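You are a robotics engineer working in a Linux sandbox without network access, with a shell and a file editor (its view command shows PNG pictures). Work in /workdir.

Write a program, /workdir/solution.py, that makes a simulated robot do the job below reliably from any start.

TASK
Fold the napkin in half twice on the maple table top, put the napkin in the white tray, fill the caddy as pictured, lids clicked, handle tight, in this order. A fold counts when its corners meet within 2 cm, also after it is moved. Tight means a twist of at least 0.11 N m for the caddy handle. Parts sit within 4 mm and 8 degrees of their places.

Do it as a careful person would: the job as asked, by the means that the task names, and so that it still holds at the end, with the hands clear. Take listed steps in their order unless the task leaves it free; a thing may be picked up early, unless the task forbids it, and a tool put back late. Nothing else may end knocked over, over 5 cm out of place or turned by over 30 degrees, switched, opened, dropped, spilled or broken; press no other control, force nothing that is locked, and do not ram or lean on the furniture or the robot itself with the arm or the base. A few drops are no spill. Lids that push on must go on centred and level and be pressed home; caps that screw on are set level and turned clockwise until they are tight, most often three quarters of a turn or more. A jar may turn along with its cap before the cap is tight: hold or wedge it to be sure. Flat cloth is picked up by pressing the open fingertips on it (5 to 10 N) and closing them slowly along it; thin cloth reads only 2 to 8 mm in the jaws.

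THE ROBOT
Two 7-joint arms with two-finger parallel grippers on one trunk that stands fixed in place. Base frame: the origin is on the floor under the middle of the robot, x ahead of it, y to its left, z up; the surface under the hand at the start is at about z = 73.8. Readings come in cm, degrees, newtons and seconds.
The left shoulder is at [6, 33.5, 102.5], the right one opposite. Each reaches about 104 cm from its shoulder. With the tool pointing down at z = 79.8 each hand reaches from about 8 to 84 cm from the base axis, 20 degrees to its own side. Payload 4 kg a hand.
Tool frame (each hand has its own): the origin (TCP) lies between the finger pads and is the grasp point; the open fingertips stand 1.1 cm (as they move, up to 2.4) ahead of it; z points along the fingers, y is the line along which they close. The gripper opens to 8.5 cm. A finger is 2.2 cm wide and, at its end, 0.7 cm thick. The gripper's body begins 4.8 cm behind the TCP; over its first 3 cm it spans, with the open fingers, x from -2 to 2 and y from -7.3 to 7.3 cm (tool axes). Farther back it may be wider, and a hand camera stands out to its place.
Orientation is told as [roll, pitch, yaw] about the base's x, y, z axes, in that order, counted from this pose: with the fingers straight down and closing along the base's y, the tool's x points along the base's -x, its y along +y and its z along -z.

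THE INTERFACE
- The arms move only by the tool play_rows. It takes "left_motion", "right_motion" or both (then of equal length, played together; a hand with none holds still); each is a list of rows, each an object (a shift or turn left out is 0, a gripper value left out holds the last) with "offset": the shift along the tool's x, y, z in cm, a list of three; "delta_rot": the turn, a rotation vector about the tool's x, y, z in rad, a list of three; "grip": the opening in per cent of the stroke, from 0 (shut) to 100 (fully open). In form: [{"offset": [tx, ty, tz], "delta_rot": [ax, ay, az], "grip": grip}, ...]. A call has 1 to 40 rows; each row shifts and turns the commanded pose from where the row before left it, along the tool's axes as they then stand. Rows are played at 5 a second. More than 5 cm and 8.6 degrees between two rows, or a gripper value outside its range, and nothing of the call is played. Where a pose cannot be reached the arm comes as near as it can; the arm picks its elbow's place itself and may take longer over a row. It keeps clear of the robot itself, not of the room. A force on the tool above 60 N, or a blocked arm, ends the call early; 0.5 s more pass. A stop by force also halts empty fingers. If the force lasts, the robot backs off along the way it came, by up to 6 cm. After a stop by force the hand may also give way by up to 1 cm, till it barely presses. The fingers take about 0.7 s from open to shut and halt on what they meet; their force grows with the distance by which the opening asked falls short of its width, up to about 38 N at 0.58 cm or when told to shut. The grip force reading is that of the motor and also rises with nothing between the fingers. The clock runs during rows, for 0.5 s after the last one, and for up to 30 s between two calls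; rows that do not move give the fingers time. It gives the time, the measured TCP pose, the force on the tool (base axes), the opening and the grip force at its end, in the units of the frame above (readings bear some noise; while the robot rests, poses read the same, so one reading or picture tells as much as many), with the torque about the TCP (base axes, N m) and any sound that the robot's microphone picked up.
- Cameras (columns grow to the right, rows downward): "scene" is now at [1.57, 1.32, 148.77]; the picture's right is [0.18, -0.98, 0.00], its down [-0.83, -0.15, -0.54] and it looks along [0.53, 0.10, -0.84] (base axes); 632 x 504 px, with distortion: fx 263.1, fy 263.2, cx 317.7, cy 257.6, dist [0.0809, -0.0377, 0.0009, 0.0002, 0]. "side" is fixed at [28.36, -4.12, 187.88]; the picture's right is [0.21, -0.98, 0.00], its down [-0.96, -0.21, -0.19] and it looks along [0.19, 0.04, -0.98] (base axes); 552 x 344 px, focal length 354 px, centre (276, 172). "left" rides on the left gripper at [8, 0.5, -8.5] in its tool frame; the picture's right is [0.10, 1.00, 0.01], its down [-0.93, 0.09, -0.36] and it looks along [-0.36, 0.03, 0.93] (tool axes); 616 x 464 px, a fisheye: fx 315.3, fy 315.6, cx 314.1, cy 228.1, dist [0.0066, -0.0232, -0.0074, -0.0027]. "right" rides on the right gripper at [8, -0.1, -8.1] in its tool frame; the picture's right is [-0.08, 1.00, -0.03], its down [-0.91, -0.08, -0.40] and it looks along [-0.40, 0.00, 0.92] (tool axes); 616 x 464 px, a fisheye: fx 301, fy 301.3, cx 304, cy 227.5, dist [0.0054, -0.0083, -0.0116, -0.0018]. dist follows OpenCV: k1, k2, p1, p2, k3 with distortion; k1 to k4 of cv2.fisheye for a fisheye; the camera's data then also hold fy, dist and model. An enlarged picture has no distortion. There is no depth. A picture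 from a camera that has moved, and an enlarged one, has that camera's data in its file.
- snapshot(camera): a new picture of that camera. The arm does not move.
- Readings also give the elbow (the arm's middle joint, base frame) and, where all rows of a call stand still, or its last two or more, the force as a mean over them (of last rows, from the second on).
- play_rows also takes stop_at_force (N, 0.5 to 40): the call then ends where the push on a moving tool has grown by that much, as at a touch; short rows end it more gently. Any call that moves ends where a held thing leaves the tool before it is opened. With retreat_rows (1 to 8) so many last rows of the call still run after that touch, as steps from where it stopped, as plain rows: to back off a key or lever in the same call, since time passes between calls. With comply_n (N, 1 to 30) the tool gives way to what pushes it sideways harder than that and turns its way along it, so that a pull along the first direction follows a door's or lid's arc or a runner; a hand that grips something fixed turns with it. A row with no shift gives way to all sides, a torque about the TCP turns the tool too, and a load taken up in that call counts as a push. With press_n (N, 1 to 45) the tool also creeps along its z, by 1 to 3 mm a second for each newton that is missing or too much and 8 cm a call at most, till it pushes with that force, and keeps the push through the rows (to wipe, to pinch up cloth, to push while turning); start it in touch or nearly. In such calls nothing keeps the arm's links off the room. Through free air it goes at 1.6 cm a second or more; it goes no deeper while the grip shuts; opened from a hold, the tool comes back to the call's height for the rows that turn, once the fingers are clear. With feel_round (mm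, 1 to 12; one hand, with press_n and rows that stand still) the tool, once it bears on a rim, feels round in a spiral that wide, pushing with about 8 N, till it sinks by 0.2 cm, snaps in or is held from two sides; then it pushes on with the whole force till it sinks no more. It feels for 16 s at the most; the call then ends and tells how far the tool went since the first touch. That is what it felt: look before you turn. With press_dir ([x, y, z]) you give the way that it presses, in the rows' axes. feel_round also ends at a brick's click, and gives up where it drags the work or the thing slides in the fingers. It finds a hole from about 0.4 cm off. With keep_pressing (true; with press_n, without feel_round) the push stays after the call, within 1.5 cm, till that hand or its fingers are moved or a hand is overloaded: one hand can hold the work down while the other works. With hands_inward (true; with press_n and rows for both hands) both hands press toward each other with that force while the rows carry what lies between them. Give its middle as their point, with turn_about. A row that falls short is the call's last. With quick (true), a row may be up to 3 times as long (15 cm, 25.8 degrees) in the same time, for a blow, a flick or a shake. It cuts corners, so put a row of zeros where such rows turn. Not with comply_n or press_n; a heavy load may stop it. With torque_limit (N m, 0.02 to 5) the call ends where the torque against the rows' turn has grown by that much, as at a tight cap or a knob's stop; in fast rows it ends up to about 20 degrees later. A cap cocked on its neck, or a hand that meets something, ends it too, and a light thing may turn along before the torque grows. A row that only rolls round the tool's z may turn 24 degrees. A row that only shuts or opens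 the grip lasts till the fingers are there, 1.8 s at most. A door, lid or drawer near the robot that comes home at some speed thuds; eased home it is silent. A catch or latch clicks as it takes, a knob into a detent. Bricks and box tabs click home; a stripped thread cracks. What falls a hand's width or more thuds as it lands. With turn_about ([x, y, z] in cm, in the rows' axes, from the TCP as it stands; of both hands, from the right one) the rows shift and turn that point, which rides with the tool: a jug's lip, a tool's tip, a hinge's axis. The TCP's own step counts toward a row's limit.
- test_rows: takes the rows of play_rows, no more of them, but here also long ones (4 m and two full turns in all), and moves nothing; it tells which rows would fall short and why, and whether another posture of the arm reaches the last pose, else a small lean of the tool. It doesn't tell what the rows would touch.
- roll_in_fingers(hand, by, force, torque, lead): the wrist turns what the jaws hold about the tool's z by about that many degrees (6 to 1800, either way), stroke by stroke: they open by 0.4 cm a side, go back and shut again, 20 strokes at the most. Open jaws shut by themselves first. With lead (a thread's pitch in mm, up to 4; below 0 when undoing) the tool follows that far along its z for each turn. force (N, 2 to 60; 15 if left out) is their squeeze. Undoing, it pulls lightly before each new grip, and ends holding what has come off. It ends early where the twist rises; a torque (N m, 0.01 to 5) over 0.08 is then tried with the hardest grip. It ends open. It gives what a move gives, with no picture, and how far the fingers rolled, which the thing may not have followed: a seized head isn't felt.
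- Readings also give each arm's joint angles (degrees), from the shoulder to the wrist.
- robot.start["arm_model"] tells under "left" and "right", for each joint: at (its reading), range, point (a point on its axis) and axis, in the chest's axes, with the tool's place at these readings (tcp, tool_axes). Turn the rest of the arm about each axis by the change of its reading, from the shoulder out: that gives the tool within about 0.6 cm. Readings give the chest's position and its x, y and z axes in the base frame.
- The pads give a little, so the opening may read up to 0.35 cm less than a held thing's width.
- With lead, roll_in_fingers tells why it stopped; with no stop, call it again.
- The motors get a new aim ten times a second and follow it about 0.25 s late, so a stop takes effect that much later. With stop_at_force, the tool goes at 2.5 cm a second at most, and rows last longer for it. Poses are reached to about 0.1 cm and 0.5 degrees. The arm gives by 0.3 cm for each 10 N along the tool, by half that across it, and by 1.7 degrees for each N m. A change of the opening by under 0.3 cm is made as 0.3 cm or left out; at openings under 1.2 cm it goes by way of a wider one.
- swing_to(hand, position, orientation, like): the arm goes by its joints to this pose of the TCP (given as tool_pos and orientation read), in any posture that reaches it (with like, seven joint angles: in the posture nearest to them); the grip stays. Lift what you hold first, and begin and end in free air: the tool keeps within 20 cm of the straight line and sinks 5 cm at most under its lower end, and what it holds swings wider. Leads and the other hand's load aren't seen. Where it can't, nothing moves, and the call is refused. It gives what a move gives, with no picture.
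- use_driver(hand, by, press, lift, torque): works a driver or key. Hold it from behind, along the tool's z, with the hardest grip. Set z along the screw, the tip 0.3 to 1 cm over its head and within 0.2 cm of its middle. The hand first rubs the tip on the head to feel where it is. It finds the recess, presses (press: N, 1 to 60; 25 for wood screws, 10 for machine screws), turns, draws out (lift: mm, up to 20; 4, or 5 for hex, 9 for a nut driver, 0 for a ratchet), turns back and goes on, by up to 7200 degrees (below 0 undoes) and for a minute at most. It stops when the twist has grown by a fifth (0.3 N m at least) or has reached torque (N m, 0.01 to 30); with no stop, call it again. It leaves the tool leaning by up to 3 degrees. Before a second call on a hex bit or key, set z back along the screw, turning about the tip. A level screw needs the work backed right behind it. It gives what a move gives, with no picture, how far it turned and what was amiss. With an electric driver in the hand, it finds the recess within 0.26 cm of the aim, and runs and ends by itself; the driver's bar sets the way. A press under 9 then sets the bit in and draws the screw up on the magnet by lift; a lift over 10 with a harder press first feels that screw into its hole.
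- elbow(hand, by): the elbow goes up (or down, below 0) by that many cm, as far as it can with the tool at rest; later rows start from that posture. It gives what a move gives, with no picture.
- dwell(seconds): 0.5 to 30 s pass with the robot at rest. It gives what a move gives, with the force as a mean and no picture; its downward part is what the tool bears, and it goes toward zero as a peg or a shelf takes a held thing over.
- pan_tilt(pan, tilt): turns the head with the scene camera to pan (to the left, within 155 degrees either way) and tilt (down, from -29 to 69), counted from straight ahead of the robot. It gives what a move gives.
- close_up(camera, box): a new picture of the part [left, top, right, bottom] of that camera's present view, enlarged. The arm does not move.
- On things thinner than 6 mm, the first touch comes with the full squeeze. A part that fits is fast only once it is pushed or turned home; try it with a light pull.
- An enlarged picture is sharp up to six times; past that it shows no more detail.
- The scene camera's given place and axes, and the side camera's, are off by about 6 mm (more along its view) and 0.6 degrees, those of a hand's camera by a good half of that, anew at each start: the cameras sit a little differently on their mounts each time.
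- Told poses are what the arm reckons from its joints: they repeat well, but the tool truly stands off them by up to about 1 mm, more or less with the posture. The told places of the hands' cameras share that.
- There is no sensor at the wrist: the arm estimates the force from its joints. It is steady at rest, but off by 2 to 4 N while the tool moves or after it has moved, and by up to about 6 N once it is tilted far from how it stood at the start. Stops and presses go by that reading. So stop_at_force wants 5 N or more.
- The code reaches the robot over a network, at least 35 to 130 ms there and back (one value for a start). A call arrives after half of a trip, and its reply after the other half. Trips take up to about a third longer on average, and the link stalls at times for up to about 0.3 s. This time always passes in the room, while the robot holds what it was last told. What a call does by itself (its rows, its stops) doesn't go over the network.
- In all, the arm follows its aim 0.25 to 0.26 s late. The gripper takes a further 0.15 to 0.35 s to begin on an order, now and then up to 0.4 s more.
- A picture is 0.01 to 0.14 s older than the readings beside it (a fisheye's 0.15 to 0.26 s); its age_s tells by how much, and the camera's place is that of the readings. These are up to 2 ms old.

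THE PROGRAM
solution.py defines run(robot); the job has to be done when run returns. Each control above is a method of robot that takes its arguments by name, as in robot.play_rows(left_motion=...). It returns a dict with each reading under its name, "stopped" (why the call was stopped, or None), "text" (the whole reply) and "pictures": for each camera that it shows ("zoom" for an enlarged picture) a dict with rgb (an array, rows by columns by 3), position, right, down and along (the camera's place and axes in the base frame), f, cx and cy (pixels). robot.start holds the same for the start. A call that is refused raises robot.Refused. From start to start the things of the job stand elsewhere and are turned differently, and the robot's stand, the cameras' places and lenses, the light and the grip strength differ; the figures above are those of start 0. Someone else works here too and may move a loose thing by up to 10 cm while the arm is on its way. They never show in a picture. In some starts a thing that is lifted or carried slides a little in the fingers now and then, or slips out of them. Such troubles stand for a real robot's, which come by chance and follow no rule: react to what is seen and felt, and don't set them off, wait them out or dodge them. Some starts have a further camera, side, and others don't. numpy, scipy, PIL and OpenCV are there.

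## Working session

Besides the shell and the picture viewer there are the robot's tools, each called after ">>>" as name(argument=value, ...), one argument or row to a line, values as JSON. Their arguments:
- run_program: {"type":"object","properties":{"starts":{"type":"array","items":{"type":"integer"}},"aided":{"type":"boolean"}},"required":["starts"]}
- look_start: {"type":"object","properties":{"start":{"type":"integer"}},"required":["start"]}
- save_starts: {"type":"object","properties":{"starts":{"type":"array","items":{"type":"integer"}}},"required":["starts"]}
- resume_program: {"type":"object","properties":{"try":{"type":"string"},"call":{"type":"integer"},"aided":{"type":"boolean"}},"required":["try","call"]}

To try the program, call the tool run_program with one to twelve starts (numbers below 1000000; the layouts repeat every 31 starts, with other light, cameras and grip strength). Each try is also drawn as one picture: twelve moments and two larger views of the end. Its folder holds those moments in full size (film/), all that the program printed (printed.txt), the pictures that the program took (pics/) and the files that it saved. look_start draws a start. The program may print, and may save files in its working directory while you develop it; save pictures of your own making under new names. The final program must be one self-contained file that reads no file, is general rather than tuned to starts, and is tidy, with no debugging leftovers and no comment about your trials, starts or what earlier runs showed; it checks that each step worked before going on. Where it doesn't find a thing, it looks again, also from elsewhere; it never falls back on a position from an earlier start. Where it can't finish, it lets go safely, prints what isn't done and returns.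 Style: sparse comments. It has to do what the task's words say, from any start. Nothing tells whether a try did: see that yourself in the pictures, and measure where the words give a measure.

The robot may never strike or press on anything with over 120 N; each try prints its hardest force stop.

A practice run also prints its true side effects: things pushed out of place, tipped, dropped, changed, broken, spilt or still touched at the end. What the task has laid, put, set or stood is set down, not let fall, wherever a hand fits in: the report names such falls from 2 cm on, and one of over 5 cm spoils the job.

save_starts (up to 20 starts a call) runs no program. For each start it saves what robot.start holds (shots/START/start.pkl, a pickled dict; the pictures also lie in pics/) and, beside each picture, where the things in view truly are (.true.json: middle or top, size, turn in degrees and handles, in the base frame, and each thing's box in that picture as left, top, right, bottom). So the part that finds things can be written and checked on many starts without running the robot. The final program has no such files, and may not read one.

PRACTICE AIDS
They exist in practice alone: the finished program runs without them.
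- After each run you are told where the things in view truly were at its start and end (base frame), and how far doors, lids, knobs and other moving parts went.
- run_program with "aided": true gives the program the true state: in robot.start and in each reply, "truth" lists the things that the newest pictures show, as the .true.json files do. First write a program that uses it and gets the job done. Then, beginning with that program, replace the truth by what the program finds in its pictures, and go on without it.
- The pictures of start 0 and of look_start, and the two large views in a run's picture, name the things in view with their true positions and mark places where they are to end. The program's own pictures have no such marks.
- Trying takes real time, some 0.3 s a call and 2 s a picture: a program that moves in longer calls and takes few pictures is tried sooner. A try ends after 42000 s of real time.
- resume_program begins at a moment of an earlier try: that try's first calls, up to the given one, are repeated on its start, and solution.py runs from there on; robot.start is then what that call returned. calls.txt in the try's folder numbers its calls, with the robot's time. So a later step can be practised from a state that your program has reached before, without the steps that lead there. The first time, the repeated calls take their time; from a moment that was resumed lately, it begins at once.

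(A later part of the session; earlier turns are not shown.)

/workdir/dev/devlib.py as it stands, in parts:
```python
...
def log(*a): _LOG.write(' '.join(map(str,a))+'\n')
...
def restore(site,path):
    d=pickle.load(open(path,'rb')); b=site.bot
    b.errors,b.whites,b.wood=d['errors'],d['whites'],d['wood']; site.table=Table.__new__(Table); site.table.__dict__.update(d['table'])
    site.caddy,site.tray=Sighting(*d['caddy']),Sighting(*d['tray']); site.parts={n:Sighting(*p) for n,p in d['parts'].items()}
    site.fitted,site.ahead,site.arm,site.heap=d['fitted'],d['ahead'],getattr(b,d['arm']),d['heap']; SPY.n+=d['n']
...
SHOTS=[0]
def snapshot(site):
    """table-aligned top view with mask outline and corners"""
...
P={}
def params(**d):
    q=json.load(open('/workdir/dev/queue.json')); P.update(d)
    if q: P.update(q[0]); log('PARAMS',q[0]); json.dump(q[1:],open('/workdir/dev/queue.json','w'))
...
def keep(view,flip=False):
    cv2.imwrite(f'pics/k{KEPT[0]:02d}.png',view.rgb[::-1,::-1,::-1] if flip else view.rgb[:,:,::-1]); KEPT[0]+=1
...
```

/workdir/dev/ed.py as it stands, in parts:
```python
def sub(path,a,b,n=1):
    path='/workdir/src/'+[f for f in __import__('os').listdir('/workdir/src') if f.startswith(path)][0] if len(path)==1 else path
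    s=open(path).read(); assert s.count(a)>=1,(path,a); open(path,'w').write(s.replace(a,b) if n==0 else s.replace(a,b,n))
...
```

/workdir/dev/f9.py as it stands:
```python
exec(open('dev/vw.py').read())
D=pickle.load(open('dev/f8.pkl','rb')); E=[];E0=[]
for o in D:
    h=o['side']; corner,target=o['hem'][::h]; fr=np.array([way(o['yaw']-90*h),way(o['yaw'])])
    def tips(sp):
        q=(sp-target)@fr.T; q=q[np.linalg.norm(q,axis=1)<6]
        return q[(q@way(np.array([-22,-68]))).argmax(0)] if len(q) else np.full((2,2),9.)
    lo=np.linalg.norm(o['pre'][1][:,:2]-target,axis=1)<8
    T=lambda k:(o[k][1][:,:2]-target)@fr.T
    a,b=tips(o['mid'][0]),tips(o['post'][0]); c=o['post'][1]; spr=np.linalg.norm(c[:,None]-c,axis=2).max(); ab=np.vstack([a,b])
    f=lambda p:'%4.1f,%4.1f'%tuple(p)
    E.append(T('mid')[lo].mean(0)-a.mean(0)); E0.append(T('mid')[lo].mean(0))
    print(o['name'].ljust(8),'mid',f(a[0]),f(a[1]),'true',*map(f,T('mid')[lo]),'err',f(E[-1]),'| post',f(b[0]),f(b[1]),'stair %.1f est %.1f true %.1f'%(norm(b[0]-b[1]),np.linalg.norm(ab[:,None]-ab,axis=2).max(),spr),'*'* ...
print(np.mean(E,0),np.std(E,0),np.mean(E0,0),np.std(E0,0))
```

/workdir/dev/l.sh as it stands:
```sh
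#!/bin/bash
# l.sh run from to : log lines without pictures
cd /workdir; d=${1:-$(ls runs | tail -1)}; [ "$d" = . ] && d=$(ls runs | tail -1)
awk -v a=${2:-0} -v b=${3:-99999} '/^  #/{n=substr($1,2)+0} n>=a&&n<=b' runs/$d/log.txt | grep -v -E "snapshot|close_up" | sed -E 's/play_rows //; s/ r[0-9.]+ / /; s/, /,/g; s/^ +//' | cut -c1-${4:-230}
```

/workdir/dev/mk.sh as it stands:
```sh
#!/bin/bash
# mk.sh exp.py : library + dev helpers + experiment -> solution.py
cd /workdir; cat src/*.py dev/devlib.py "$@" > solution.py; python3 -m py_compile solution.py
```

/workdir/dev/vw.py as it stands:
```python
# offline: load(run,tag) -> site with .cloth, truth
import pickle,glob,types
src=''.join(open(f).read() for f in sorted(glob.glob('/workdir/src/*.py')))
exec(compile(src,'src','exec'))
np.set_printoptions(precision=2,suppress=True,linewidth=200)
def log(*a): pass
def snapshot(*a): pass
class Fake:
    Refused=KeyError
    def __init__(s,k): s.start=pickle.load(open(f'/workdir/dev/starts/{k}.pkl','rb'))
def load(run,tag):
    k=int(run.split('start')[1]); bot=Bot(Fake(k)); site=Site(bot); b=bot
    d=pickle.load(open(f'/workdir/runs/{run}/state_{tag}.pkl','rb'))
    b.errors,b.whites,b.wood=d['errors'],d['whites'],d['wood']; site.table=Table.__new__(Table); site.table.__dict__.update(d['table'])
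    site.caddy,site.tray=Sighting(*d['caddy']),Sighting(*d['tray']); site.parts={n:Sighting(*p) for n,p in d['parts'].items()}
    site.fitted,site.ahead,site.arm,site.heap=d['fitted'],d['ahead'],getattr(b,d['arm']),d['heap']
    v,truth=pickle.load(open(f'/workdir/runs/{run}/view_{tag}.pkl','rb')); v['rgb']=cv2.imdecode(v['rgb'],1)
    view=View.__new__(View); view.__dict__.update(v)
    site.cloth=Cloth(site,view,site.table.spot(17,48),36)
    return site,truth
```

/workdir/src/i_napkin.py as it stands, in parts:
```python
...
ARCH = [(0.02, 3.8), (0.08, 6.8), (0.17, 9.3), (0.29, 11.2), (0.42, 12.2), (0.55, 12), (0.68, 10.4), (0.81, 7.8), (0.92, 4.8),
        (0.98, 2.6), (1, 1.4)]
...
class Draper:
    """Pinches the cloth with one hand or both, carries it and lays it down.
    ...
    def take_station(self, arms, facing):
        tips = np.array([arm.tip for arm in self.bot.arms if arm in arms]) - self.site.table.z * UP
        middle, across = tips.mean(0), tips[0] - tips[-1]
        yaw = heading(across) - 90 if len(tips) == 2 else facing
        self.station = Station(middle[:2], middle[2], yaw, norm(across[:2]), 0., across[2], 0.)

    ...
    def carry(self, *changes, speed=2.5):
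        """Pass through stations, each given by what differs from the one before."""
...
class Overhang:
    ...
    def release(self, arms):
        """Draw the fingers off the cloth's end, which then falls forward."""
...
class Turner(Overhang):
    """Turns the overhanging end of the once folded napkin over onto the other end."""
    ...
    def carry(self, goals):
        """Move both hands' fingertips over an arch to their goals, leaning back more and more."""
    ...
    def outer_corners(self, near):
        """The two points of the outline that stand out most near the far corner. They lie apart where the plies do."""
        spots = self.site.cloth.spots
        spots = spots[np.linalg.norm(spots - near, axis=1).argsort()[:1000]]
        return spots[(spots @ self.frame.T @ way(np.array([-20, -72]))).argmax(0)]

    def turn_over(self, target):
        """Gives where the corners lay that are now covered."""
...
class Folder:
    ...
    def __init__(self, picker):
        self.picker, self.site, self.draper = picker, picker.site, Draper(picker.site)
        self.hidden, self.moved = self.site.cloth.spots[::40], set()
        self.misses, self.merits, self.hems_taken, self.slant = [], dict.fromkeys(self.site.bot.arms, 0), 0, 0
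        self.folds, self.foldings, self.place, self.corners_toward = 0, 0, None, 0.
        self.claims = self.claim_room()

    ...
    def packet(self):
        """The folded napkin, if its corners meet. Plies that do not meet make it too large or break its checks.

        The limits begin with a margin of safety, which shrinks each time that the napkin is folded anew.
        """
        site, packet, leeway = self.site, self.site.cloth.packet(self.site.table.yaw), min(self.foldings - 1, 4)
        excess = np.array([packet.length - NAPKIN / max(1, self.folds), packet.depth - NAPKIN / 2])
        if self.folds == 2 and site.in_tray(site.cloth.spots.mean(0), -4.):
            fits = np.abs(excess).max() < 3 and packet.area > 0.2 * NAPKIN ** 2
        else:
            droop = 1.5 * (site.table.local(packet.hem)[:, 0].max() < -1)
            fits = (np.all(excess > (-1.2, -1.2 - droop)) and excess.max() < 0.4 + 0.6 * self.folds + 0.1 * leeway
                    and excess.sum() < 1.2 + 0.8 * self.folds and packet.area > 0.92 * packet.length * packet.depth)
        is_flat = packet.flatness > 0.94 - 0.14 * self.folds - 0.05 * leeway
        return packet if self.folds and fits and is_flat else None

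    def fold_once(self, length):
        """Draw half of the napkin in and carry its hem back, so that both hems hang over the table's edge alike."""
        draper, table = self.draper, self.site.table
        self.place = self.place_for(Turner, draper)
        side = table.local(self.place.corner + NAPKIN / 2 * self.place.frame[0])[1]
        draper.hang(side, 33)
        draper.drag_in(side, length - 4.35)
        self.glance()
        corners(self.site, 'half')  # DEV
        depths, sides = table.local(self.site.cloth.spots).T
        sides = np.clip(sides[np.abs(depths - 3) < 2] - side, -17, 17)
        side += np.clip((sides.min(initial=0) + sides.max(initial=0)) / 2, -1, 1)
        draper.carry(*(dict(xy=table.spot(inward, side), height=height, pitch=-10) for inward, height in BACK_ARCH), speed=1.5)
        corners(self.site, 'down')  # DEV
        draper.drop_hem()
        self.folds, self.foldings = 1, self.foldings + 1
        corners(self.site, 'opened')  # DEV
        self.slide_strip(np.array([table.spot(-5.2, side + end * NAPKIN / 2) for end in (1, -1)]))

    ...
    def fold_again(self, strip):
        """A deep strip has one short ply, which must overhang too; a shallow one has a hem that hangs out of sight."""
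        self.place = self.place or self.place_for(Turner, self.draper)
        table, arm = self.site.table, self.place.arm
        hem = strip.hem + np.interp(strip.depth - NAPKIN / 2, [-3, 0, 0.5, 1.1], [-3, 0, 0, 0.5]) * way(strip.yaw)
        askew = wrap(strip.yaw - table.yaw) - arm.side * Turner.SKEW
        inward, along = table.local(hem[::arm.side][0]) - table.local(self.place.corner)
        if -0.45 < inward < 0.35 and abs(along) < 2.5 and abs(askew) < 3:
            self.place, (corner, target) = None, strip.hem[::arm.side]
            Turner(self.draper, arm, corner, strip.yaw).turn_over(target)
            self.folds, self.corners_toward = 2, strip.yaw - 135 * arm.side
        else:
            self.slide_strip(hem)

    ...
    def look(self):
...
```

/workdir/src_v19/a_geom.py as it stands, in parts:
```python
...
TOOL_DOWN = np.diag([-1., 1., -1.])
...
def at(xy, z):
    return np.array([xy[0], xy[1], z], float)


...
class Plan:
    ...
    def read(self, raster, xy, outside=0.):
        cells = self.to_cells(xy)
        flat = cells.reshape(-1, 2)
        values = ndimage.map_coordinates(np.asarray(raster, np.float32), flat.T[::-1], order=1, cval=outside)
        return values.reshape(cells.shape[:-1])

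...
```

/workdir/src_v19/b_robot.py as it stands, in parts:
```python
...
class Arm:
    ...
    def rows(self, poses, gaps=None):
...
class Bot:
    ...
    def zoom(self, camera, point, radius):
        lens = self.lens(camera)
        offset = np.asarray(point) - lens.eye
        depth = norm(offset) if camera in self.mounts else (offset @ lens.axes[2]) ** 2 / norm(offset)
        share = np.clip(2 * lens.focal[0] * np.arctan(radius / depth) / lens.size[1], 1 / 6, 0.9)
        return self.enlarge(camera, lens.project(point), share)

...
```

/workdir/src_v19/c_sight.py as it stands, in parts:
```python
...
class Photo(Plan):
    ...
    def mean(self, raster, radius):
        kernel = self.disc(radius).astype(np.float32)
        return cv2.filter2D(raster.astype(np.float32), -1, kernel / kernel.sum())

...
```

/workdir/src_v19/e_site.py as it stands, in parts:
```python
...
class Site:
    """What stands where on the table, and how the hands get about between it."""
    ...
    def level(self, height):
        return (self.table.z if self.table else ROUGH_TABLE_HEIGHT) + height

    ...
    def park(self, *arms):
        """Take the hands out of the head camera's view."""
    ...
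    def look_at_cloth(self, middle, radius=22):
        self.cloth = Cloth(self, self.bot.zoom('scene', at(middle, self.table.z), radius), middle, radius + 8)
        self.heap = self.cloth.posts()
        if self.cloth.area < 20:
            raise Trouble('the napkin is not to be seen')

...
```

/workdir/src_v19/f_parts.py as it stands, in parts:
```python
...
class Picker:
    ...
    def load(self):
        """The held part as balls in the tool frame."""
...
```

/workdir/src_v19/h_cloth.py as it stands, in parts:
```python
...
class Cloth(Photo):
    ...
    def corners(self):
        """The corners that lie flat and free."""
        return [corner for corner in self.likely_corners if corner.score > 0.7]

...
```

```bash
cd /workdir && cat > dev/t12.py <<'E'
# release of the second fold, from the moment when both hands hold
@guarded
def run(bot):
    params(at=('148_start131',14),high=0,sweep=0,first=0)
    site=Site(bot); run_,tag=P['at']; restore(site,f'/workdir/runs/{run_}/state_{tag}.pkl'); SHOTS[0]=tag+1
    o=[o for o in pickle.load(open('/workdir/dev/f8.pkl','rb')) if o['name']==run_.replace('_start','/') and o['tags'][1]==tag][0]
    arm=bot.left if o['side']>0 else bot.right; corner,target=o['hem'][::o['side']]
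    D=Draper(site); T=Turner(D,arm,corner,o['yaw']); D.held=dict.fromkeys(bot.arms,TOOL_DOWN); D.take_station(bot.arms,0)
    target=target+T.DRIFT@T.frame; site.look_at_cloth(target+(-6,6)@T.frame,13); target=T.outer_corners(target).mean(0)
    a,b=T.CORNER_DROP,T.CREASE_DROP
    if P['high']:
        ARCH[:]=[(0.02,3.8),(0.09,6.8),(0.19,9.3),(0.32,11.2),(0.47,12.2),(0.61,12),(0.75,10.4),(0.89,7.8),(1,5.2)]
        target=o['hem'][::o['side']][1]; a,b=(-6.6,0.2),(-5.1,14.7)
    bites={arm:np.add(a,(0,(arm.tip[:2]-corner)@T.frame[1]-1.1)),arm.other:b}
    _p=bot.play
    def play(m,**k):
        n=max(map(len,m.values())); step=n if n>12 else 2
        for i in range(0,n,step):
            r=_p({a:rows[i:i+step] for a,rows in m.items()},**k)
            keep(bot.zoom('scene',at(target+(-4,8)@T.frame,site.level(3)),11))
        return r
    keep(bot.zoom('scene',(arm.tip+arm.other.tip)/2,11))
    bot.play=play
    T.carry({h:target+v@T.frame for h,v in bites.items()}); corners(site,'over')
    T.release(list(bot.arms))
    bot.play=_p; site.park(); site.look_at_cloth(target+(-8,8)@T.frame,13); snapshot(site); keep(site.cloth.view)
E
cat > dev/k.py <<'E'
# k.py run [cols] : montage of the kept pictures
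import cv2,glob,sys,numpy as np
ims=[cv2.resize(cv2.imread(f),(380,304),interpolation=cv2.INTER_AREA) for r in sys.argv[1:] for f in sorted(glob.glob(f'/workdir/runs/{r}*/pics/k*.png'))]
while len(ims)%4: ims.append(ims[0]*0)
cv2.imwrite('/workdir/pics/m.png',np.vstack([np.hstack(ims[i:i+4]) for i in range(0,len(ims),4)]))
E
echo '[{"high":1}]' > dev/queue.json; dev/mk.sh dev/t12.py
```

```text
(no output)
```

>>> resume_program(
  try="148_start131",
  call=230,
  aided=true,
)

```text
start 131: the program ran to its end; ended at 502 s after 20 calls; force stops 0; side effects: none; picture: runs/152_start131/film.png
truly, at the start (base frame, cm): napkin middle [62.1, 10.3, 76.3], its own corners [[54.6, 20.6, 76.2], [55.0, 15.0, 74.3], [72.4, 1.6, 74.3], [59.5, 12.2, 76.0]], 23% lying open; maple table top top [75.5, 46.8, 74.3], turned -93.0 degrees; tray top [72.0, 38.0, 74.7], turned -57.0 degrees; sprinkle caddy middle [70.0, -15.1, 76.1], turned -103.0 degrees; pink sprinkle shaker middle [43.8, -13.6, 77.3], turned -107.0 degrees; blue sprinkle shaker middle [47.4, -31.3, 77.3], turned -66.0 degrees; yellow sprinkle shaker middle [44.4, -27.1, 77.3], turned 166.0 degrees; purple sprinkle shaker middle [59.3, -11.6, 77.3], turned -17.0 degrees; pink shaker lid middle [55.0, 5.2, 75.0], turned 157.0 degrees; blue shaker lid middle [76.4, -27.6, 75.0], turned -99.0 degrees; yellow shaker lid middle [43.8, 5.4, 75.0], turned -162.0 degrees; purple shaker lid middle [52.5, -9.5, 75.0], turned -175.0 degrees; caddy handle middle [59.4, -26.5, 75.7], turned 99.0 degrees
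truly, at the end (base frame, cm): napkin middle [47.3, -7.6, 74.6], its own corners [[40.3, -14.8, 74.4], [39.5, -15.8, 74.4], [39.7, -15.7, 74.5], [39.9, -14.6, 74.3]], 26% lying open; maple table top top [75.5, 46.8, 74.3], turned -93.0 degrees; tray top [72.0, 38.0, 74.7], turned -57.0 degrees; sprinkle caddy middle [70.0, -15.1, 76.1], turned -103.0 degrees; pink sprinkle shaker middle [51.9, -25.6, 77.3], turned -121.0 degrees; blue sprinkle shaker middle [47.4, -31.3, 77.3], turned -66.0 degrees; yellow sprinkle shaker middle [44.4, -27.1, 77.3], turned 166.0 degrees; purple sprinkle shaker middle [61.5, -11.6, 77.3], turned -14.0 degrees; pink shaker lid middle [72.6, -31.9, 75.0], turned 164.0 degrees; blue shaker lid middle [76.4, -27.6, 75.0], turned -99.0 degrees; yellow shaker lid middle [67.6, -29.6, 75.0], turned 164.0 degrees; purple shaker lid middle [47.1, -21.5, 75.0], turned -98.0 degrees; caddy handle middle [59.4, -26.5, 75.7], turned 99.0 degrees; white pack middle [51.6, 60.1, 75.3], turned -107.0 degrees; pink pack middle [55.0, 68.9, 75.3], turned -91.0 degrees
```

```bash
cd /workdir && python3 dev/k.py 152 && grep -v '^  #' runs/152_start131/log.txt
```

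```text
PARAMS {'high': 1}
arc 8 [[-39.0, 17.0], [-56.0, -3.0]]
  over 2.9,20.3,0.1 1.6,24.0,6.6 1.9,23.8,7.0 2.4,20.5,-0.0 g 0.2 0.28 call 236
NAP 15 call 250 0.26 2.8,20.3,0.1 2.1,19.2,0.1 2.3,19.4,0.2 2.4,20.5,-0.0 near [0.5 0.2 0.2 0.5] spread 1.3
```

View /workdir/pics/m.png

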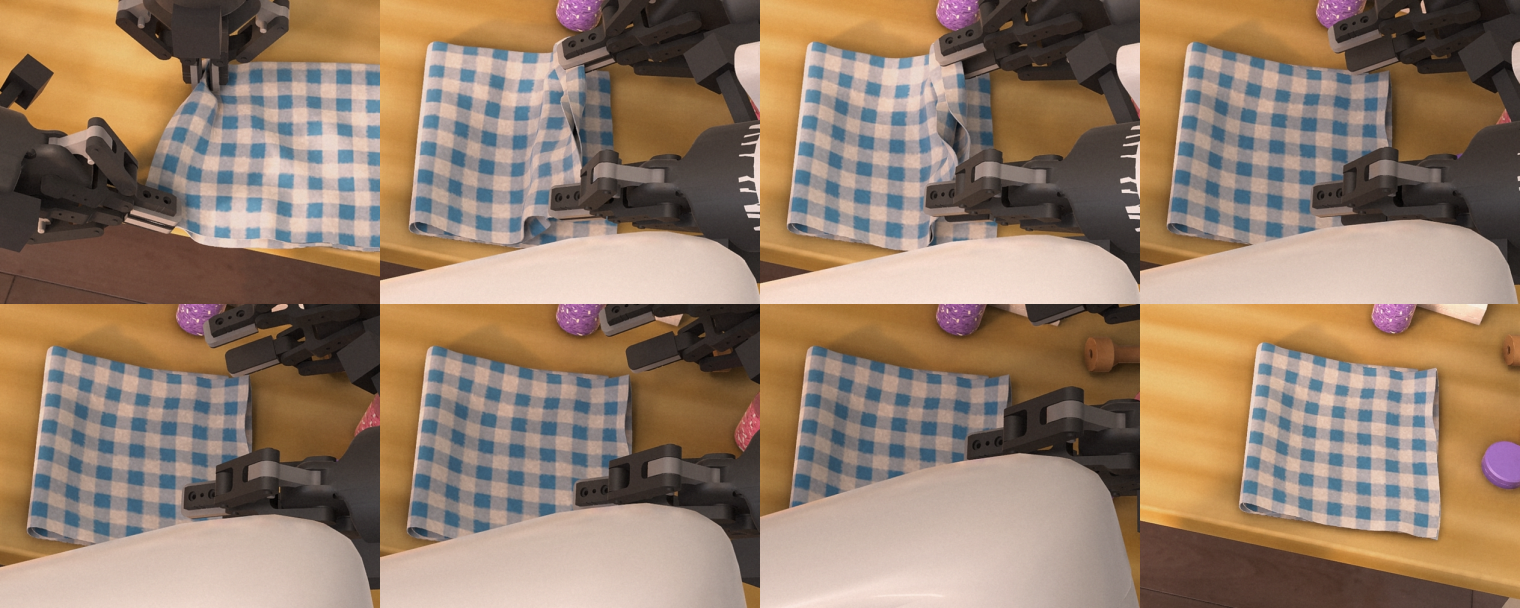

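```bash
cd /workdir && echo '[{"high":0}]' > dev/queue.json; dev/mk.sh dev/t12.py
```

```text
(no output)
```

>>> resume_program(
  try="148_start131",
  call=230,
  aided=true,
)

```text
start 131: the program ran to its end; ended at 502 s after 20 calls; force stops 0; side effects: none; picture: runs/153_start131/film.png
truly, at the start (base frame, cm): napkin middle [62.1, 10.3, 76.3], its own corners [[54.6, 20.6, 76.2], [55.0, 15.0, 74.3], [72.4, 1.6, 74.3], [59.5, 12.2, 76.0]], 23% lying open; maple table top top [75.5, 46.8, 74.3], turned -93.0 degrees; tray top [72.0, 38.0, 74.7], turned -57.0 degrees; sprinkle caddy middle [70.0, -15.1, 76.1], turned -103.0 degrees; pink sprinkle shaker middle [43.8, -13.6, 77.3], turned -107.0 degrees; blue sprinkle shaker middle [47.4, -31.3, 77.3], turned -66.0 degrees; yellow sprinkle shaker middle [44.4, -27.1, 77.3], turned 166.0 degrees; purple sprinkle shaker middle [59.3, -11.6, 77.3], turned -17.0 degrees; pink shaker lid middle [55.0, 5.2, 75.0], turned 157.0 degrees; blue shaker lid middle [76.4, -27.6, 75.0], turned -99.0 degrees; yellow shaker lid middle [43.8, 5.4, 75.0], turned -162.0 degrees; purple shaker lid middle [52.5, -9.5, 75.0], turned -175.0 degrees; caddy handle middle [59.4, -26.5, 75.7], turned 99.0 degrees
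truly, at the end (base frame, cm): napkin middle [47.8, -7.7, 74.7], its own corners [[40.2, -14.9, 74.5], [39.7, -14.9, 74.6], [40.2, -15.0, 74.7], [39.8, -14.5, 74.3]], 26% lying open; maple table top top [75.5, 46.8, 74.3], turned -93.0 degrees; tray top [72.0, 38.0, 74.7], turned -57.0 degrees; sprinkle caddy middle [70.0, -15.1, 76.1], turned -103.0 degrees; pink sprinkle shaker middle [51.9, -25.6, 77.3], turned -121.0 degrees; blue sprinkle shaker middle [47.4, -31.3, 77.3], turned -66.0 degrees; yellow sprinkle shaker middle [44.4, -27.1, 77.3], turned 166.0 degrees; purple sprinkle shaker middle [61.5, -11.6, 77.3], turned -14.0 degrees; pink shaker lid middle [72.6, -31.9, 75.0], turned 164.0 degrees; blue shaker lid middle [76.4, -27.6, 75.0], turned -99.0 degrees; yellow shaker lid middle [67.6, -29.6, 75.0], turned 164.0 degrees; purple shaker lid middle [47.1, -21.5, 75.0], turned -98.0 degrees; caddy handle middle [59.4, -26.5, 75.7], turned 99.0 degrees; white pack middle [51.6, 60.1, 75.3], turned -107.0 degrees; pink pack middle [55.0, 68.9, 75.3], turned -91.0 degrees
```

```bash
cd /workdir && r=$(ls runs | sort -n | tail -1) && python3 dev/k.py $r && grep -v '^  #' runs/$r/log.txt
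```

```text
PARAMS {'high': 0}
arc 16 [[-28.0, 21.0], [-51.0, 1.0]]
  over 2.8,20.3,0.2 2.0,22.2,2.7 2.3,22.2,3.2 2.3,20.6,-0.0 g 0.2 0.28 call 236
NAP 15 call 250 0.26 2.7,20.2,0.2 2.2,20.1,0.3 2.7,20.1,0.4 2.3,20.6,-0.0 near [0.2 0.5 0.2 0.5] spread 0.8
```

View /workdir/pics/m.png

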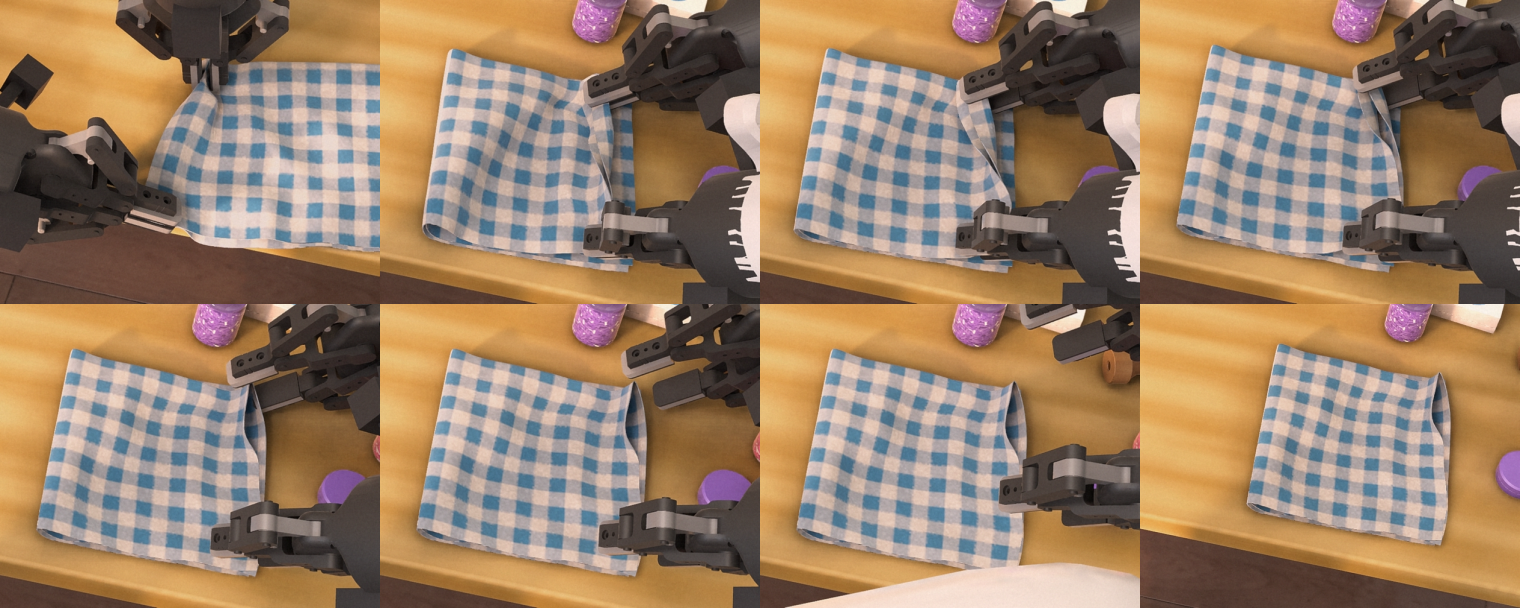

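```bash
cd /workdir && cat > /tmp/e.py <<'E'
exec(open('dev/ed.py').read())
sub('i',"""            Turner(self.draper, arm, corner, strip.yaw).turn_over(target)
            self.folds, self.corners_toward = 2, strip.yaw - 135 * arm.side
""","""            turner = Turner(self.draper, arm, corner, strip.yaw)
            covered = turner.turn_over(target)
            self.folds, self.corners_toward = 2, strip.yaw - 135 * arm.side
            self.look()
            self.corner_spread = pdist([*covered, *turner.outer_corners(covered.mean(0))]).max()
            log('seen spread %.1f' % self.corner_spread)  # DEV
""")
sub('i',"        self.folds, self.foldings, self.place, self.corners_toward = 0, 0, None, 0.\n","        self.folds, self.foldings, self.place, self.corners_toward, self.corner_spread = 0, 0, None, 0., 0.\n")
sub('i',"        self.folds, self.foldings = 1, self.foldings + 1\n","        self.folds, self.foldings, self.corner_spread = 1, self.foldings + 1, 0.\n")
sub('i',"""        is_flat = packet.flatness > 0.94 - 0.14 * self.folds - 0.05 * leeway
        return packet if self.folds and fits and is_flat else None
""","""        is_neat = packet.flatness > 0.76 - 0.05 * (self.folds + leeway) and self.corner_spread < 2.2 + 0.1 * leeway
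        return packet if self.folds and fits and is_neat else None
""")
E
python3 /tmp/e.py; head -20 src/a_geom.py; sed -i 's/way(np.array(\[-22,-68\]))/way(np.array([int(sys.argv[1]),int(sys.argv[2])]))/; s/^exec(open/import sys;exec(open/' dev/f9.py; for a in "-22 -68" "-20 -72" "-15 -80" "-25 -80" "-30 -82"; do echo $a; python3 dev/f9.py $a | awk '/est/{for(i=1;i<=NF;i++) if($i=="est"){e=$(i+1);t=$(i+3)}; if(t<4&&(e>=1.9||t>=1.9)) printf "%s:%s/%s ",$1,e,t}'; echo; done; dev/l.sh 151_start155 150 400 170 | grep -A28 'NAPKIN DONE'
```

```text
"""Fold the napkin twice, lay it in the tray, then assemble the sprinkle caddy."""
import collections
import contextlib
import copy
import functools
import itertools
import re

import cv2
import numpy as np
from scipy import ndimage, optimize
from scipy.spatial.transform import Rotation

UP = np.array([0., 0., 1.])
TOOL_DOWN = np.diag([-1., 1., -1.])


class Trouble(Exception):
    """A step did not work out."""

-22 -68
138/6:2.1/1.9 139/1:2.2/1.4 139/17:1.9/1.3 139/3:2.5/1.9 141/0:2.4/2.1 141/15:2.0/1.9 141/18:2.1/1.5 141/23:2.3/2.2 145/28:0.5/2.0 146/27:2.1/1.8 151/161:2.3/1.9 151/168:1.7/2.6 151/170:1.8/1.9 151/170:2.3/2.5 151/171:2.3/2.3 151/185:2.8/2.3 
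-20 -72
138/6:2.1/1.9 139/1:2.2/1.4 139/17:1.9/1.3 139/3:2.5/1.9 141/0:2.4/2.1 141/15:2.0/1.9 141/18:2.1/1.5 141/23:2.3/2.2 145/28:0.5/2.0 146/27:2.1/1.8 151/161:2.3/1.9 151/168:1.7/2.6 151/170:1.8/1.9 151/170:2.3/2.5 151/171:2.3/2.3 151/185:2.8/2.3 
-15 -80
138/6:2.4/1.9 139/1:2.9/1.4 139/13:2.2/1.1 139/17:1.9/1.3 139/3:2.5/1.9 141/0:2.9/2.1 141/15:2.0/1.9 141/18:6.2/1.5 141/19:2.4/1.6 141/23:2.3/2.2 145/28:0.5/2.0 146/27:3.1/1.8 151/161:2.3/1.9 151/168:2.5/2.6 151/170:1.8/1.9 151/170:2.6/2.5 151/171:2.3/2.3 151/185:2.8/2.3 
-25 -80
138/6:2.1/1.9 139/1:2.2/1.4 139/17:1.9/1.3 139/3:2.1/1.9 141/0:0.8/2.1 141/15:2.0/1.9 141/18:2.1/1.5 141/23:2.3/2.2 145/28:0.5/2.0 146/27:3.1/1.8 151/161:0.3/1.9 151/168:2.5/2.6 151/170:1.8/1.9 151/170:2.6/2.5 151/171:2.3/2.3 151/185:2.8/2.3 
-30 -82
138/6:2.1/1.9 139/1:2.2/1.4 139/17:1.9/1.3 139/3:2.1/1.9 141/0:0.8/2.1 141/15:2.0/1.9 141/18:2.1/1.5 141/23:1.6/2.2 141/25:2.5/1.5 145/28:0.5/2.0 146/27:3.1/1.8 151/161:0.3/1.9 151/168:2.2/2.6 151/170:1.8/1.9 151/170:2.6/2.5 151/171:2.3/2.3 151/185:2.8/2.3 
NAPKIN DONE 510.8
#258  t515.3 R [42.22,-31.34,84.22] [0.1,0.2,116.9] F[0.1,1.6,0.3] g3.21 j[-8,26,-14,119,11,37,-77] 
#260  t516.9 R [42.38,-31.52,81.71] [-0.1,9.7,117.1] F[-1.5,1.4,-0.2] g3.21 j[8,28,-3,124,23,28,-94] 
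#261 {'stop_at_force': 8} t519.5 R [42.36,-31.47,77.17] [0.2,10.3,117.3] F[-0.7,-0.5,-0.2] g3.21 j[13,34,3,126,26,19,-98] 
#262  t520.9 R [42.36,-31.47,77.17] [0.2,10.3,117.3] F[-0.5,-0.5,-0.2] g1.35 j[13,34,3,126,26,19,-98] 
#263  t525.9 R [45.81,7.9,84.31] [0.3,10.6,-134.3] F[-0.8,-0.2,-0.4] g1.35 j[24,46,-37,88,38,47,-29] 
#264 {'stop_at_force': 10} t529.1 R [45.63,7.9,78.66] [0.3,10.5,-133.9] F[-0.3,1.2,-0.7] g1.35 j[26,51,-34,91,43,40,-33] 
#265 {'stop_at_force': 6} t531.1 R [45.73,7.93,77.19] [0.0,10.3,-134.2] F[0.4,-1.2,1.2] g1.35 j[26,52,-33,91,43,39,-34] stopped in row 7 (right hand): the force on the to
#266  t532.3 R [45.74,7.93,77.19] [0.0,10.3,-134.2] F[0.6,-1.1,0.9] g2.52 j[26,52,-33,91,43,39,-34] 
#267  t534.3 R [45.76,7.95,83.07] [0.1,10.2,-134.2] F[0.4,0.1,-1.5] g2.52 j[25,47,-37,88,39,46,-30] 
#268  t536.2 R [50.83,13.09,82.94] [0.0,-0.1,-134.2] F[-1.1,0.2,0.0] g6.0 j[32,62,-37,54,34,73,-17] 
hole 0.3177462
#270  t540.4 R [45.12,7.4,84.12] [0.1,50.1,-134.0] F[0.8,-1.5,-1.3] g3.21 j[78,48,46,131,29,-48,-45] 
#272  t541.8 R [44.57,7.18,81.47] [0.1,50.2,-134.1] F[0.8,1.0,-0.1] g3.21 j[77,52,44,132,25,-53,-43] 
#273 {'stop_at_force': 8} t544.3 R [44.52,7.19,76.99] [-0.4,49.7,-134.0] F[0.9,0.0,-0.8] g3.21 j[76,60,42,131,22,-59,-44] 
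#274  t545.7 R [44.55,7.22,77.11] [-0.5,49.8,-134.0] F[1.6,1.4,1.5] g1.35 j[76,60,42,131,22,-59,-44] 
#275  t546.9 R [44.55,7.17,81.51] [-0.4,49.7,-134.0] F[0.7,-0.6,-0.7] g1.35 j[77,52,44,132,27,-53,-44] 
#276  t548.7 R [44.71,7.96,81.69] [20.2,22.7,-110.9] F[1.0,0.4,-0.7] g0.0 j[62,38,11,111,59,9,-47] stopped in row 6 (right hand): the held thing left the tool; the comman
PRINT 276 the wooden handle slipped while it was tipped; trying again
#277 dwell {'seconds': 0.5} t549.8  
#278  t554.1 R [32.21,-56.24,106.95] [-0.4,0.0,138.7] F[-0.5,1.0,0.3] g0.0 j[-36,6,8,96,-1,78,2] 
#288  t567.5 R [47.18,5.96,83.78] [0.2,-0.5,-142.7] F[-1.4,0.8,-0.2] g3.21 j[30,49,-25,75,22,61,-21] 
#290  t568.9 R [47.25,6.1,81.62] [0.2,0.2,-142.8] F[1.6,0.9,0.3] g3.21 j[31,50,-24,77,22,57,-22] 
#291 {'stop_at_force': 8} t571.7 R [47.21,6.12,77.07] [-0.2,-0.2,-142.8] F[0.6,0.8,0.1] g3.21 j[30,55,-24,78,25,52,-24] 
#292  t573.1 R [47.21,6.12,77.08] [-0.2,-0.2,-142.8] F[0.7,0.9,0.1] g1.32 j[30,55,-24,78,25,52,-24] 
#293  t574.7 R [45.93,8.09,84.09] [-0.1,0.1,-134.4] F[-0.9,0.2,0.2] g1.32 j[31,50,-28,74,24,61,-17] 
#294 {'stop_at_force': 10} t577.9 R [45.93,8.11,78.59] [-0.5,-0.2,-133.9] F[-0.6,0.7,0.4] g1.32 j[32,54,-26,76,25,55,-17] 
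#295 {'stop_at_force': 6} t580.0 R [45.88,8.1,77.09] [-0.5,-0.2,-134.4] F[-0.3,0.6,0.4] g1.32 j[32,55,-26,77,26,53,-18] stopped in row 7 (right hand): the force on the to
#296  t581.2 R [45.88,8.11,77.08] [-0.2,-0.6,-134.4] F[0.1,1.0,0.2] g2.49 j[33,56,-25,76,26,54,-18] 
```

```bash
cd /workdir && python3 dev/f9.py -21 -79 | awk '/est/{for(i=1;i<=NF;i++) if($i=="est"){e=$(i+1);t=$(i+3)}; if(t<4&&(e>=1.9||t>=1.9)) printf "%s:%s/%s ",$1,e,t}'; echo; grep -n pdist src/*.py | cut -c1-120; dev/l.sh 151_start155 297 400 150 | awk '/hole/{n++} n>=1' | sed -E 's/ j\[.*\]//' | head -75
```

```text
138/6:2.1/1.9 139/1:2.2/1.4 139/17:1.9/1.3 139/3:2.5/1.9 141/0:2.4/2.1 141/15:2.0/1.9 141/18:2.1/1.5 141/23:2.3/2.2 145/28:0.5/2.0 146/27:2.4/1.8 151/161:2.3/1.9 151/168:2.5/2.6 151/170:1.8/1.9 151/170:2.3/2.5 151/171:2.3/2.3 151/185:2.8/2.3 
src/i_napkin.py:938:            self.corner_spread = pdist([*covered, *turner.outer_corners(covered.mean(0))]).max()
hole 0.31367543
#300  t587.8 R [45.13,7.34,84.08] [0.2,49.9,-134.3] F[0.3,0.1,-0.7] g3.21 
#302  t589.1 R [45.09,7.23,81.57] [-0.3,50.1,-133.7] F[0.6,-0.8,-1.5] g3.21 
#303 {'stop_at_force': 8} t591.9 R [45.1,7.23,76.96] [0.2,49.7,-133.9] F[0.5,-1.1,-1.0] g3.21 
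#304  t593.3 R [45.14,7.29,77.1] [0.2,49.8,-133.8] F[0.6,-0.7,0.3] g1.35 
#305  t594.5 R [45.08,7.22,81.51] [0.2,49.7,-133.9] F[-0.5,-0.2,-2.9] g1.35 
#306  t598.3 R [45.28,9.12,82.04] [-0.1,-39.9,-63.6] F[0.7,0.2,-1.8] g1.35 
#307 {'stop_at_force': 10} t599.2 R [45.26,9.11,81.59] [0.6,-40.2,-64.1] F[0.6,0.0,-1.2] g1.35 
#308 {'stop_at_force': 5} t601.4 R [45.26,9.23,80.02] [-0.3,-40.4,-63.6] F[-0.6,-0.1,0.3] g1.35 stopped in row 7 (right hand): 
#309  t602.9 R [45.26,9.23,80.02] [-0.3,-40.4,-63.6] F[-0.5,-0.1,-0.1] g4.05 
#310  t604.5 R [43.78,12.09,85.72] [-0.3,-40.3,-63.5] F[-0.5,1.4,-0.7] g4.05 
#311  t607.9 R [45.95,7.99,90.14] [0.1,0.1,-129.9] F[-0.9,1.3,0.1] g4.65 
#313  t608.8 R [45.81,8.13,87.63] [0.1,0.1,-129.9] F[-0.6,1.3,-1.9] g4.65 
#314 {'stop_at_force': 8} t611.6 R [45.86,8.05,82.95] [0.1,0.1,-130.4] F[-1.1,0.4,-1.1] g4.65 
#315  t613.0 R [45.92,8.01,82.92] [-0.3,-0.1,-130.4] F[-0.8,1.1,-0.6] g2.73 
#316  t616.4 R [63.26,-15.63,93.54] [-0.1,0.0,-160.5] F[-0.5,0.2,-1.5] g2.73 
#318 {'stop_at_force': 10} t620.9 R [66.08,-14.66,88.17] [-0.1,0.0,-160.4] F[0.4,0.6,0.0] g2.73 
#319 {'stop_at_force': 6} t623.5 R [66.11,-14.64,85.9] [-0.3,-0.3,-160.4] F[-0.6,0.1,4.7] g2.73 
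#320  t625.8 R [66.12,-14.59,85.82] [-0.3,-0.3,-160.4] F[0.6,-0.2,-0.7] g4.44 
#321  t628.7 R [66.06,-14.69,85.42] [0.4,0.5,-6.2] F[-0.9,0.2,-0.5] g4.44 
#323  t629.8 R [65.96,-14.55,85.66] [-0.1,-0.2,-6.5] F[-0.5,-0.2,-1.1] g4.44 
#324  t631.1 R [65.96,-14.59,85.66] [-0.1,-0.1,-6.5] F[-0.8,-1.1,-1.1] g2.67 
#325  t631.9 R [65.96,-14.59,85.66] [-0.1,-0.1,-6.5] F[-0.9,-1.0,0.7] g2.67 
#326  t636.8 R [65.98,-14.65,85.57] [0.0,0.0,68.1] F[-1.9,-0.4,2.9] g2.67 
#327  t638.0 R [65.97,-14.56,85.34] [0.0,0.0,68.5] F[-1.0,1.2,-0.6] g4.44 
#328  t642.4 R [66.02,-14.6,85.35] [0.1,0.0,-29.7] F[-1.0,0.8,-0.7] g4.44 
#330  t643.4 R [65.94,-14.6,85.73] [0.1,-0.1,-30.0] F[-1.1,0.6,-2.1] g4.44 
#331  t644.8 R [65.94,-14.56,85.73] [0.1,-0.1,-30.0] F[0.1,2.4,-2.0] g2.76 
#332  t645.6 R [65.94,-14.56,85.73] [0.1,-0.1,-30.0] F[-0.5,1.8,-0.1] g2.76 
#333  t650.1 R [65.97,-14.62,85.63] [-0.1,-0.1,68.3] F[-2.0,-0.6,3.5] g2.76 
#334  t651.9 R [65.97,-14.63,85.63] [-0.1,-0.1,68.1] F[0.3,0.7,0.3] g4.47 
#335  t656.5 R [65.99,-14.59,85.42] [0.1,-0.1,-27.8] F[-0.5,0.7,-0.5] g4.47 
#337  t657.6 R [65.94,-14.43,85.67] [0.1,-0.1,-27.9] F[-0.4,1.0,-1.1] g4.47 
#338  t658.8 R [65.96,-14.5,85.71] [0.1,-0.1,-27.9] F[-0.9,-0.1,-1.0] g2.76 
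#339  t659.6 R [65.95,-14.51,85.71] [0.1,-0.1,-27.9] F[-0.7,0.3,0.7] g2.76 
#340  t664.0 R [65.85,-14.43,85.63] [0.0,0.0,68.5] F[-2.3,-1.0,2.8] g2.76 
#341  t665.8 R [65.84,-14.43,85.62] [0.0,-0.1,68.4] F[0.0,0.6,-1.0] g4.41 
#342  t670.3 R [65.96,-14.47,85.47] [-0.1,-0.2,-30.7] F[-0.8,0.1,-0.8] g4.41 
#344  t671.4 R [65.8,-14.36,85.64] [0.0,0.4,-30.9] F[-0.3,1.2,-0.9] g4.41 
#345  t672.8 R [65.82,-14.35,85.65] [0.0,0.3,-30.9] F[-0.4,2.0,0.0] g2.76 
#346  t673.6 R [65.83,-14.35,85.65] [0.0,0.3,-30.9] F[-0.6,1.7,1.9] g2.76 
#347  t678.1 R [65.85,-14.4,85.57] [0.1,-0.2,67.2] F[-1.1,0.9,4.2] g2.73 
#348  t679.3 R [65.84,-14.35,85.38] [0.3,-0.1,67.4] F[1.6,0.9,-0.5] g4.44 
#349  t683.9 R [65.89,-14.35,85.37] [0.0,0.2,-27.6] F[-0.5,0.6,-0.2] g4.44 
#351  t685.0 R [65.85,-14.25,85.72] [0.0,0.1,-27.6] F[-1.2,0.8,-0.6] g4.44 
#352  t686.3 R [65.87,-14.31,85.69] [0.1,0.2,-27.6] F[-1.4,1.0,-0.4] g2.67 
#353  t687.1 R [65.87,-14.31,85.69] [0.1,0.2,-27.6] F[-1.7,0.9,1.7] g2.67 
#354  t691.6 R [65.84,-14.27,85.62] [0.0,-0.2,69.5] F[-1.0,1.3,2.8] g2.67 
#355  t692.8 R [65.83,-14.27,85.47] [0.0,-0.2,70.0] F[0.4,1.3,-0.6] g4.44 
#356  t697.4 R [65.82,-14.4,85.52] [-0.1,0.2,-27.2] F[-0.6,1.4,0.3] g4.44 
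#358  t698.5 R [65.85,-14.14,85.58] [0.0,-0.2,-27.4] F[-1.1,1.1,0.2] g4.44 
#359  t699.8 R [65.85,-14.19,85.6] [-0.1,-0.2,-27.5] F[-0.8,0.4,0.7] g2.76 
#360  t700.6 R [65.85,-14.18,85.6] [-0.1,-0.2,-27.5] F[-1.4,-0.9,2.3] g2.76 
#361  t705.1 R [65.8,-14.09,85.51] [-0.1,-0.1,67.2] F[-3.4,-1.4,4.2] g2.73 
#362  t706.7 R [65.79,-14.08,85.5] [-0.1,-0.1,67.0] F[-1.5,0.8,-0.1] g4.44 
#363  t711.2 R [65.9,-14.19,85.4] [0.1,-0.2,-28.5] F[-1.6,0.3,-0.2] g4.44 
#365  t712.3 R [65.75,-13.99,85.62] [0.0,-0.2,-28.7] F[-1.3,0.5,0.7] g4.44 
#366  t713.6 R [65.73,-13.95,85.57] [-0.1,0.2,-28.7] F[-1.1,0.5,-0.3] g2.76 
#367  t714.4 R [65.73,-13.95,85.57] [-0.1,0.2,-28.7] F[-1.1,0.4,1.6] g2.76 
#368  t719.0 R [65.66,-13.98,85.5] [-0.1,-0.2,70.0] F[-3.3,-2.2,3.0] g2.76 
#369  t720.6 R [65.66,-13.98,85.49] [-0.1,-0.2,69.8] F[-1.2,-1.1,-0.1] g4.41 
#370  t725.1 R [65.79,-13.98,85.38] [-0.1,0.1,-27.6] F[0.5,0.9,-0.2] g4.41 
#372  t726.1 R [65.61,-13.79,85.66] [-0.1,0.0,-27.8] F[-0.5,0.2,-1.1] g4.41 
#373  t727.5 R [65.58,-13.78,85.64] [-0.1,0.0,-27.7] F[-0.3,0.1,-1.0] g2.76 
#374 {'press_n': 6} t728.8 R [65.62,-13.75,85.64] [0.0,0.1,-51.4] F[-1.7,2.3,5.8] g2.76 
#375 {'press_n': 6} t730.0 R [65.68,-13.73,85.63] [0.1,0.1,-75.6] F[1.3,1.8,5.0] g2.76 
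#376 {'press_n': 6} t731.2 R [65.73,-13.72,85.61] [0.1,0.1,-99.7] F[0.5,1.9,6.9] g2.76 
#377 {'press_n': 6} t732.5 R [65.78,-13.75,85.61] [0.1,0.3,-123.7] F[2.4,1.9,4.7] g2.76 
#378 {'press_n': 6} t733.7 R [65.8,-13.79,85.63] [0.1,0.6,-147.5] F[2.6,1.0,4.4] g2.76 
#379 {'press_n': 6} t734.9 R [65.85,-13.86,85.62] [0.0,0.5,-171.7] F[4.5,1.3,5.4] g2.76 
#380 {'press_n': 6} t736.1 R [65.84,-13.91,85.61] [0.0,0.5,164.4] F[1.2,-2.3,7.2] g2.76 
#381 {'press_n': 6} t737.3 R [65.84,-13.96,85.58] [0.0,0.4,140.4] F[0.0,-1.5,6.5] g2.76 
#382 {'press_n': 6} t738.6 R [65.77,-14.01,85.58] [-0.2,0.4,116.5] F[0.8,-2.5,5.6] g2.76 
#383 {'press_n': 6} t739.8 R [65.71,-13.99,85.57] [-0.3,0.3,92.4] F[1.1,-1.0,5.6] g2.76 
#384  t741.6 R [65.72,-13.99,85.57] [-0.3,0.2,92.4] F[0.5,1.6,-0.9] g4.41 
```

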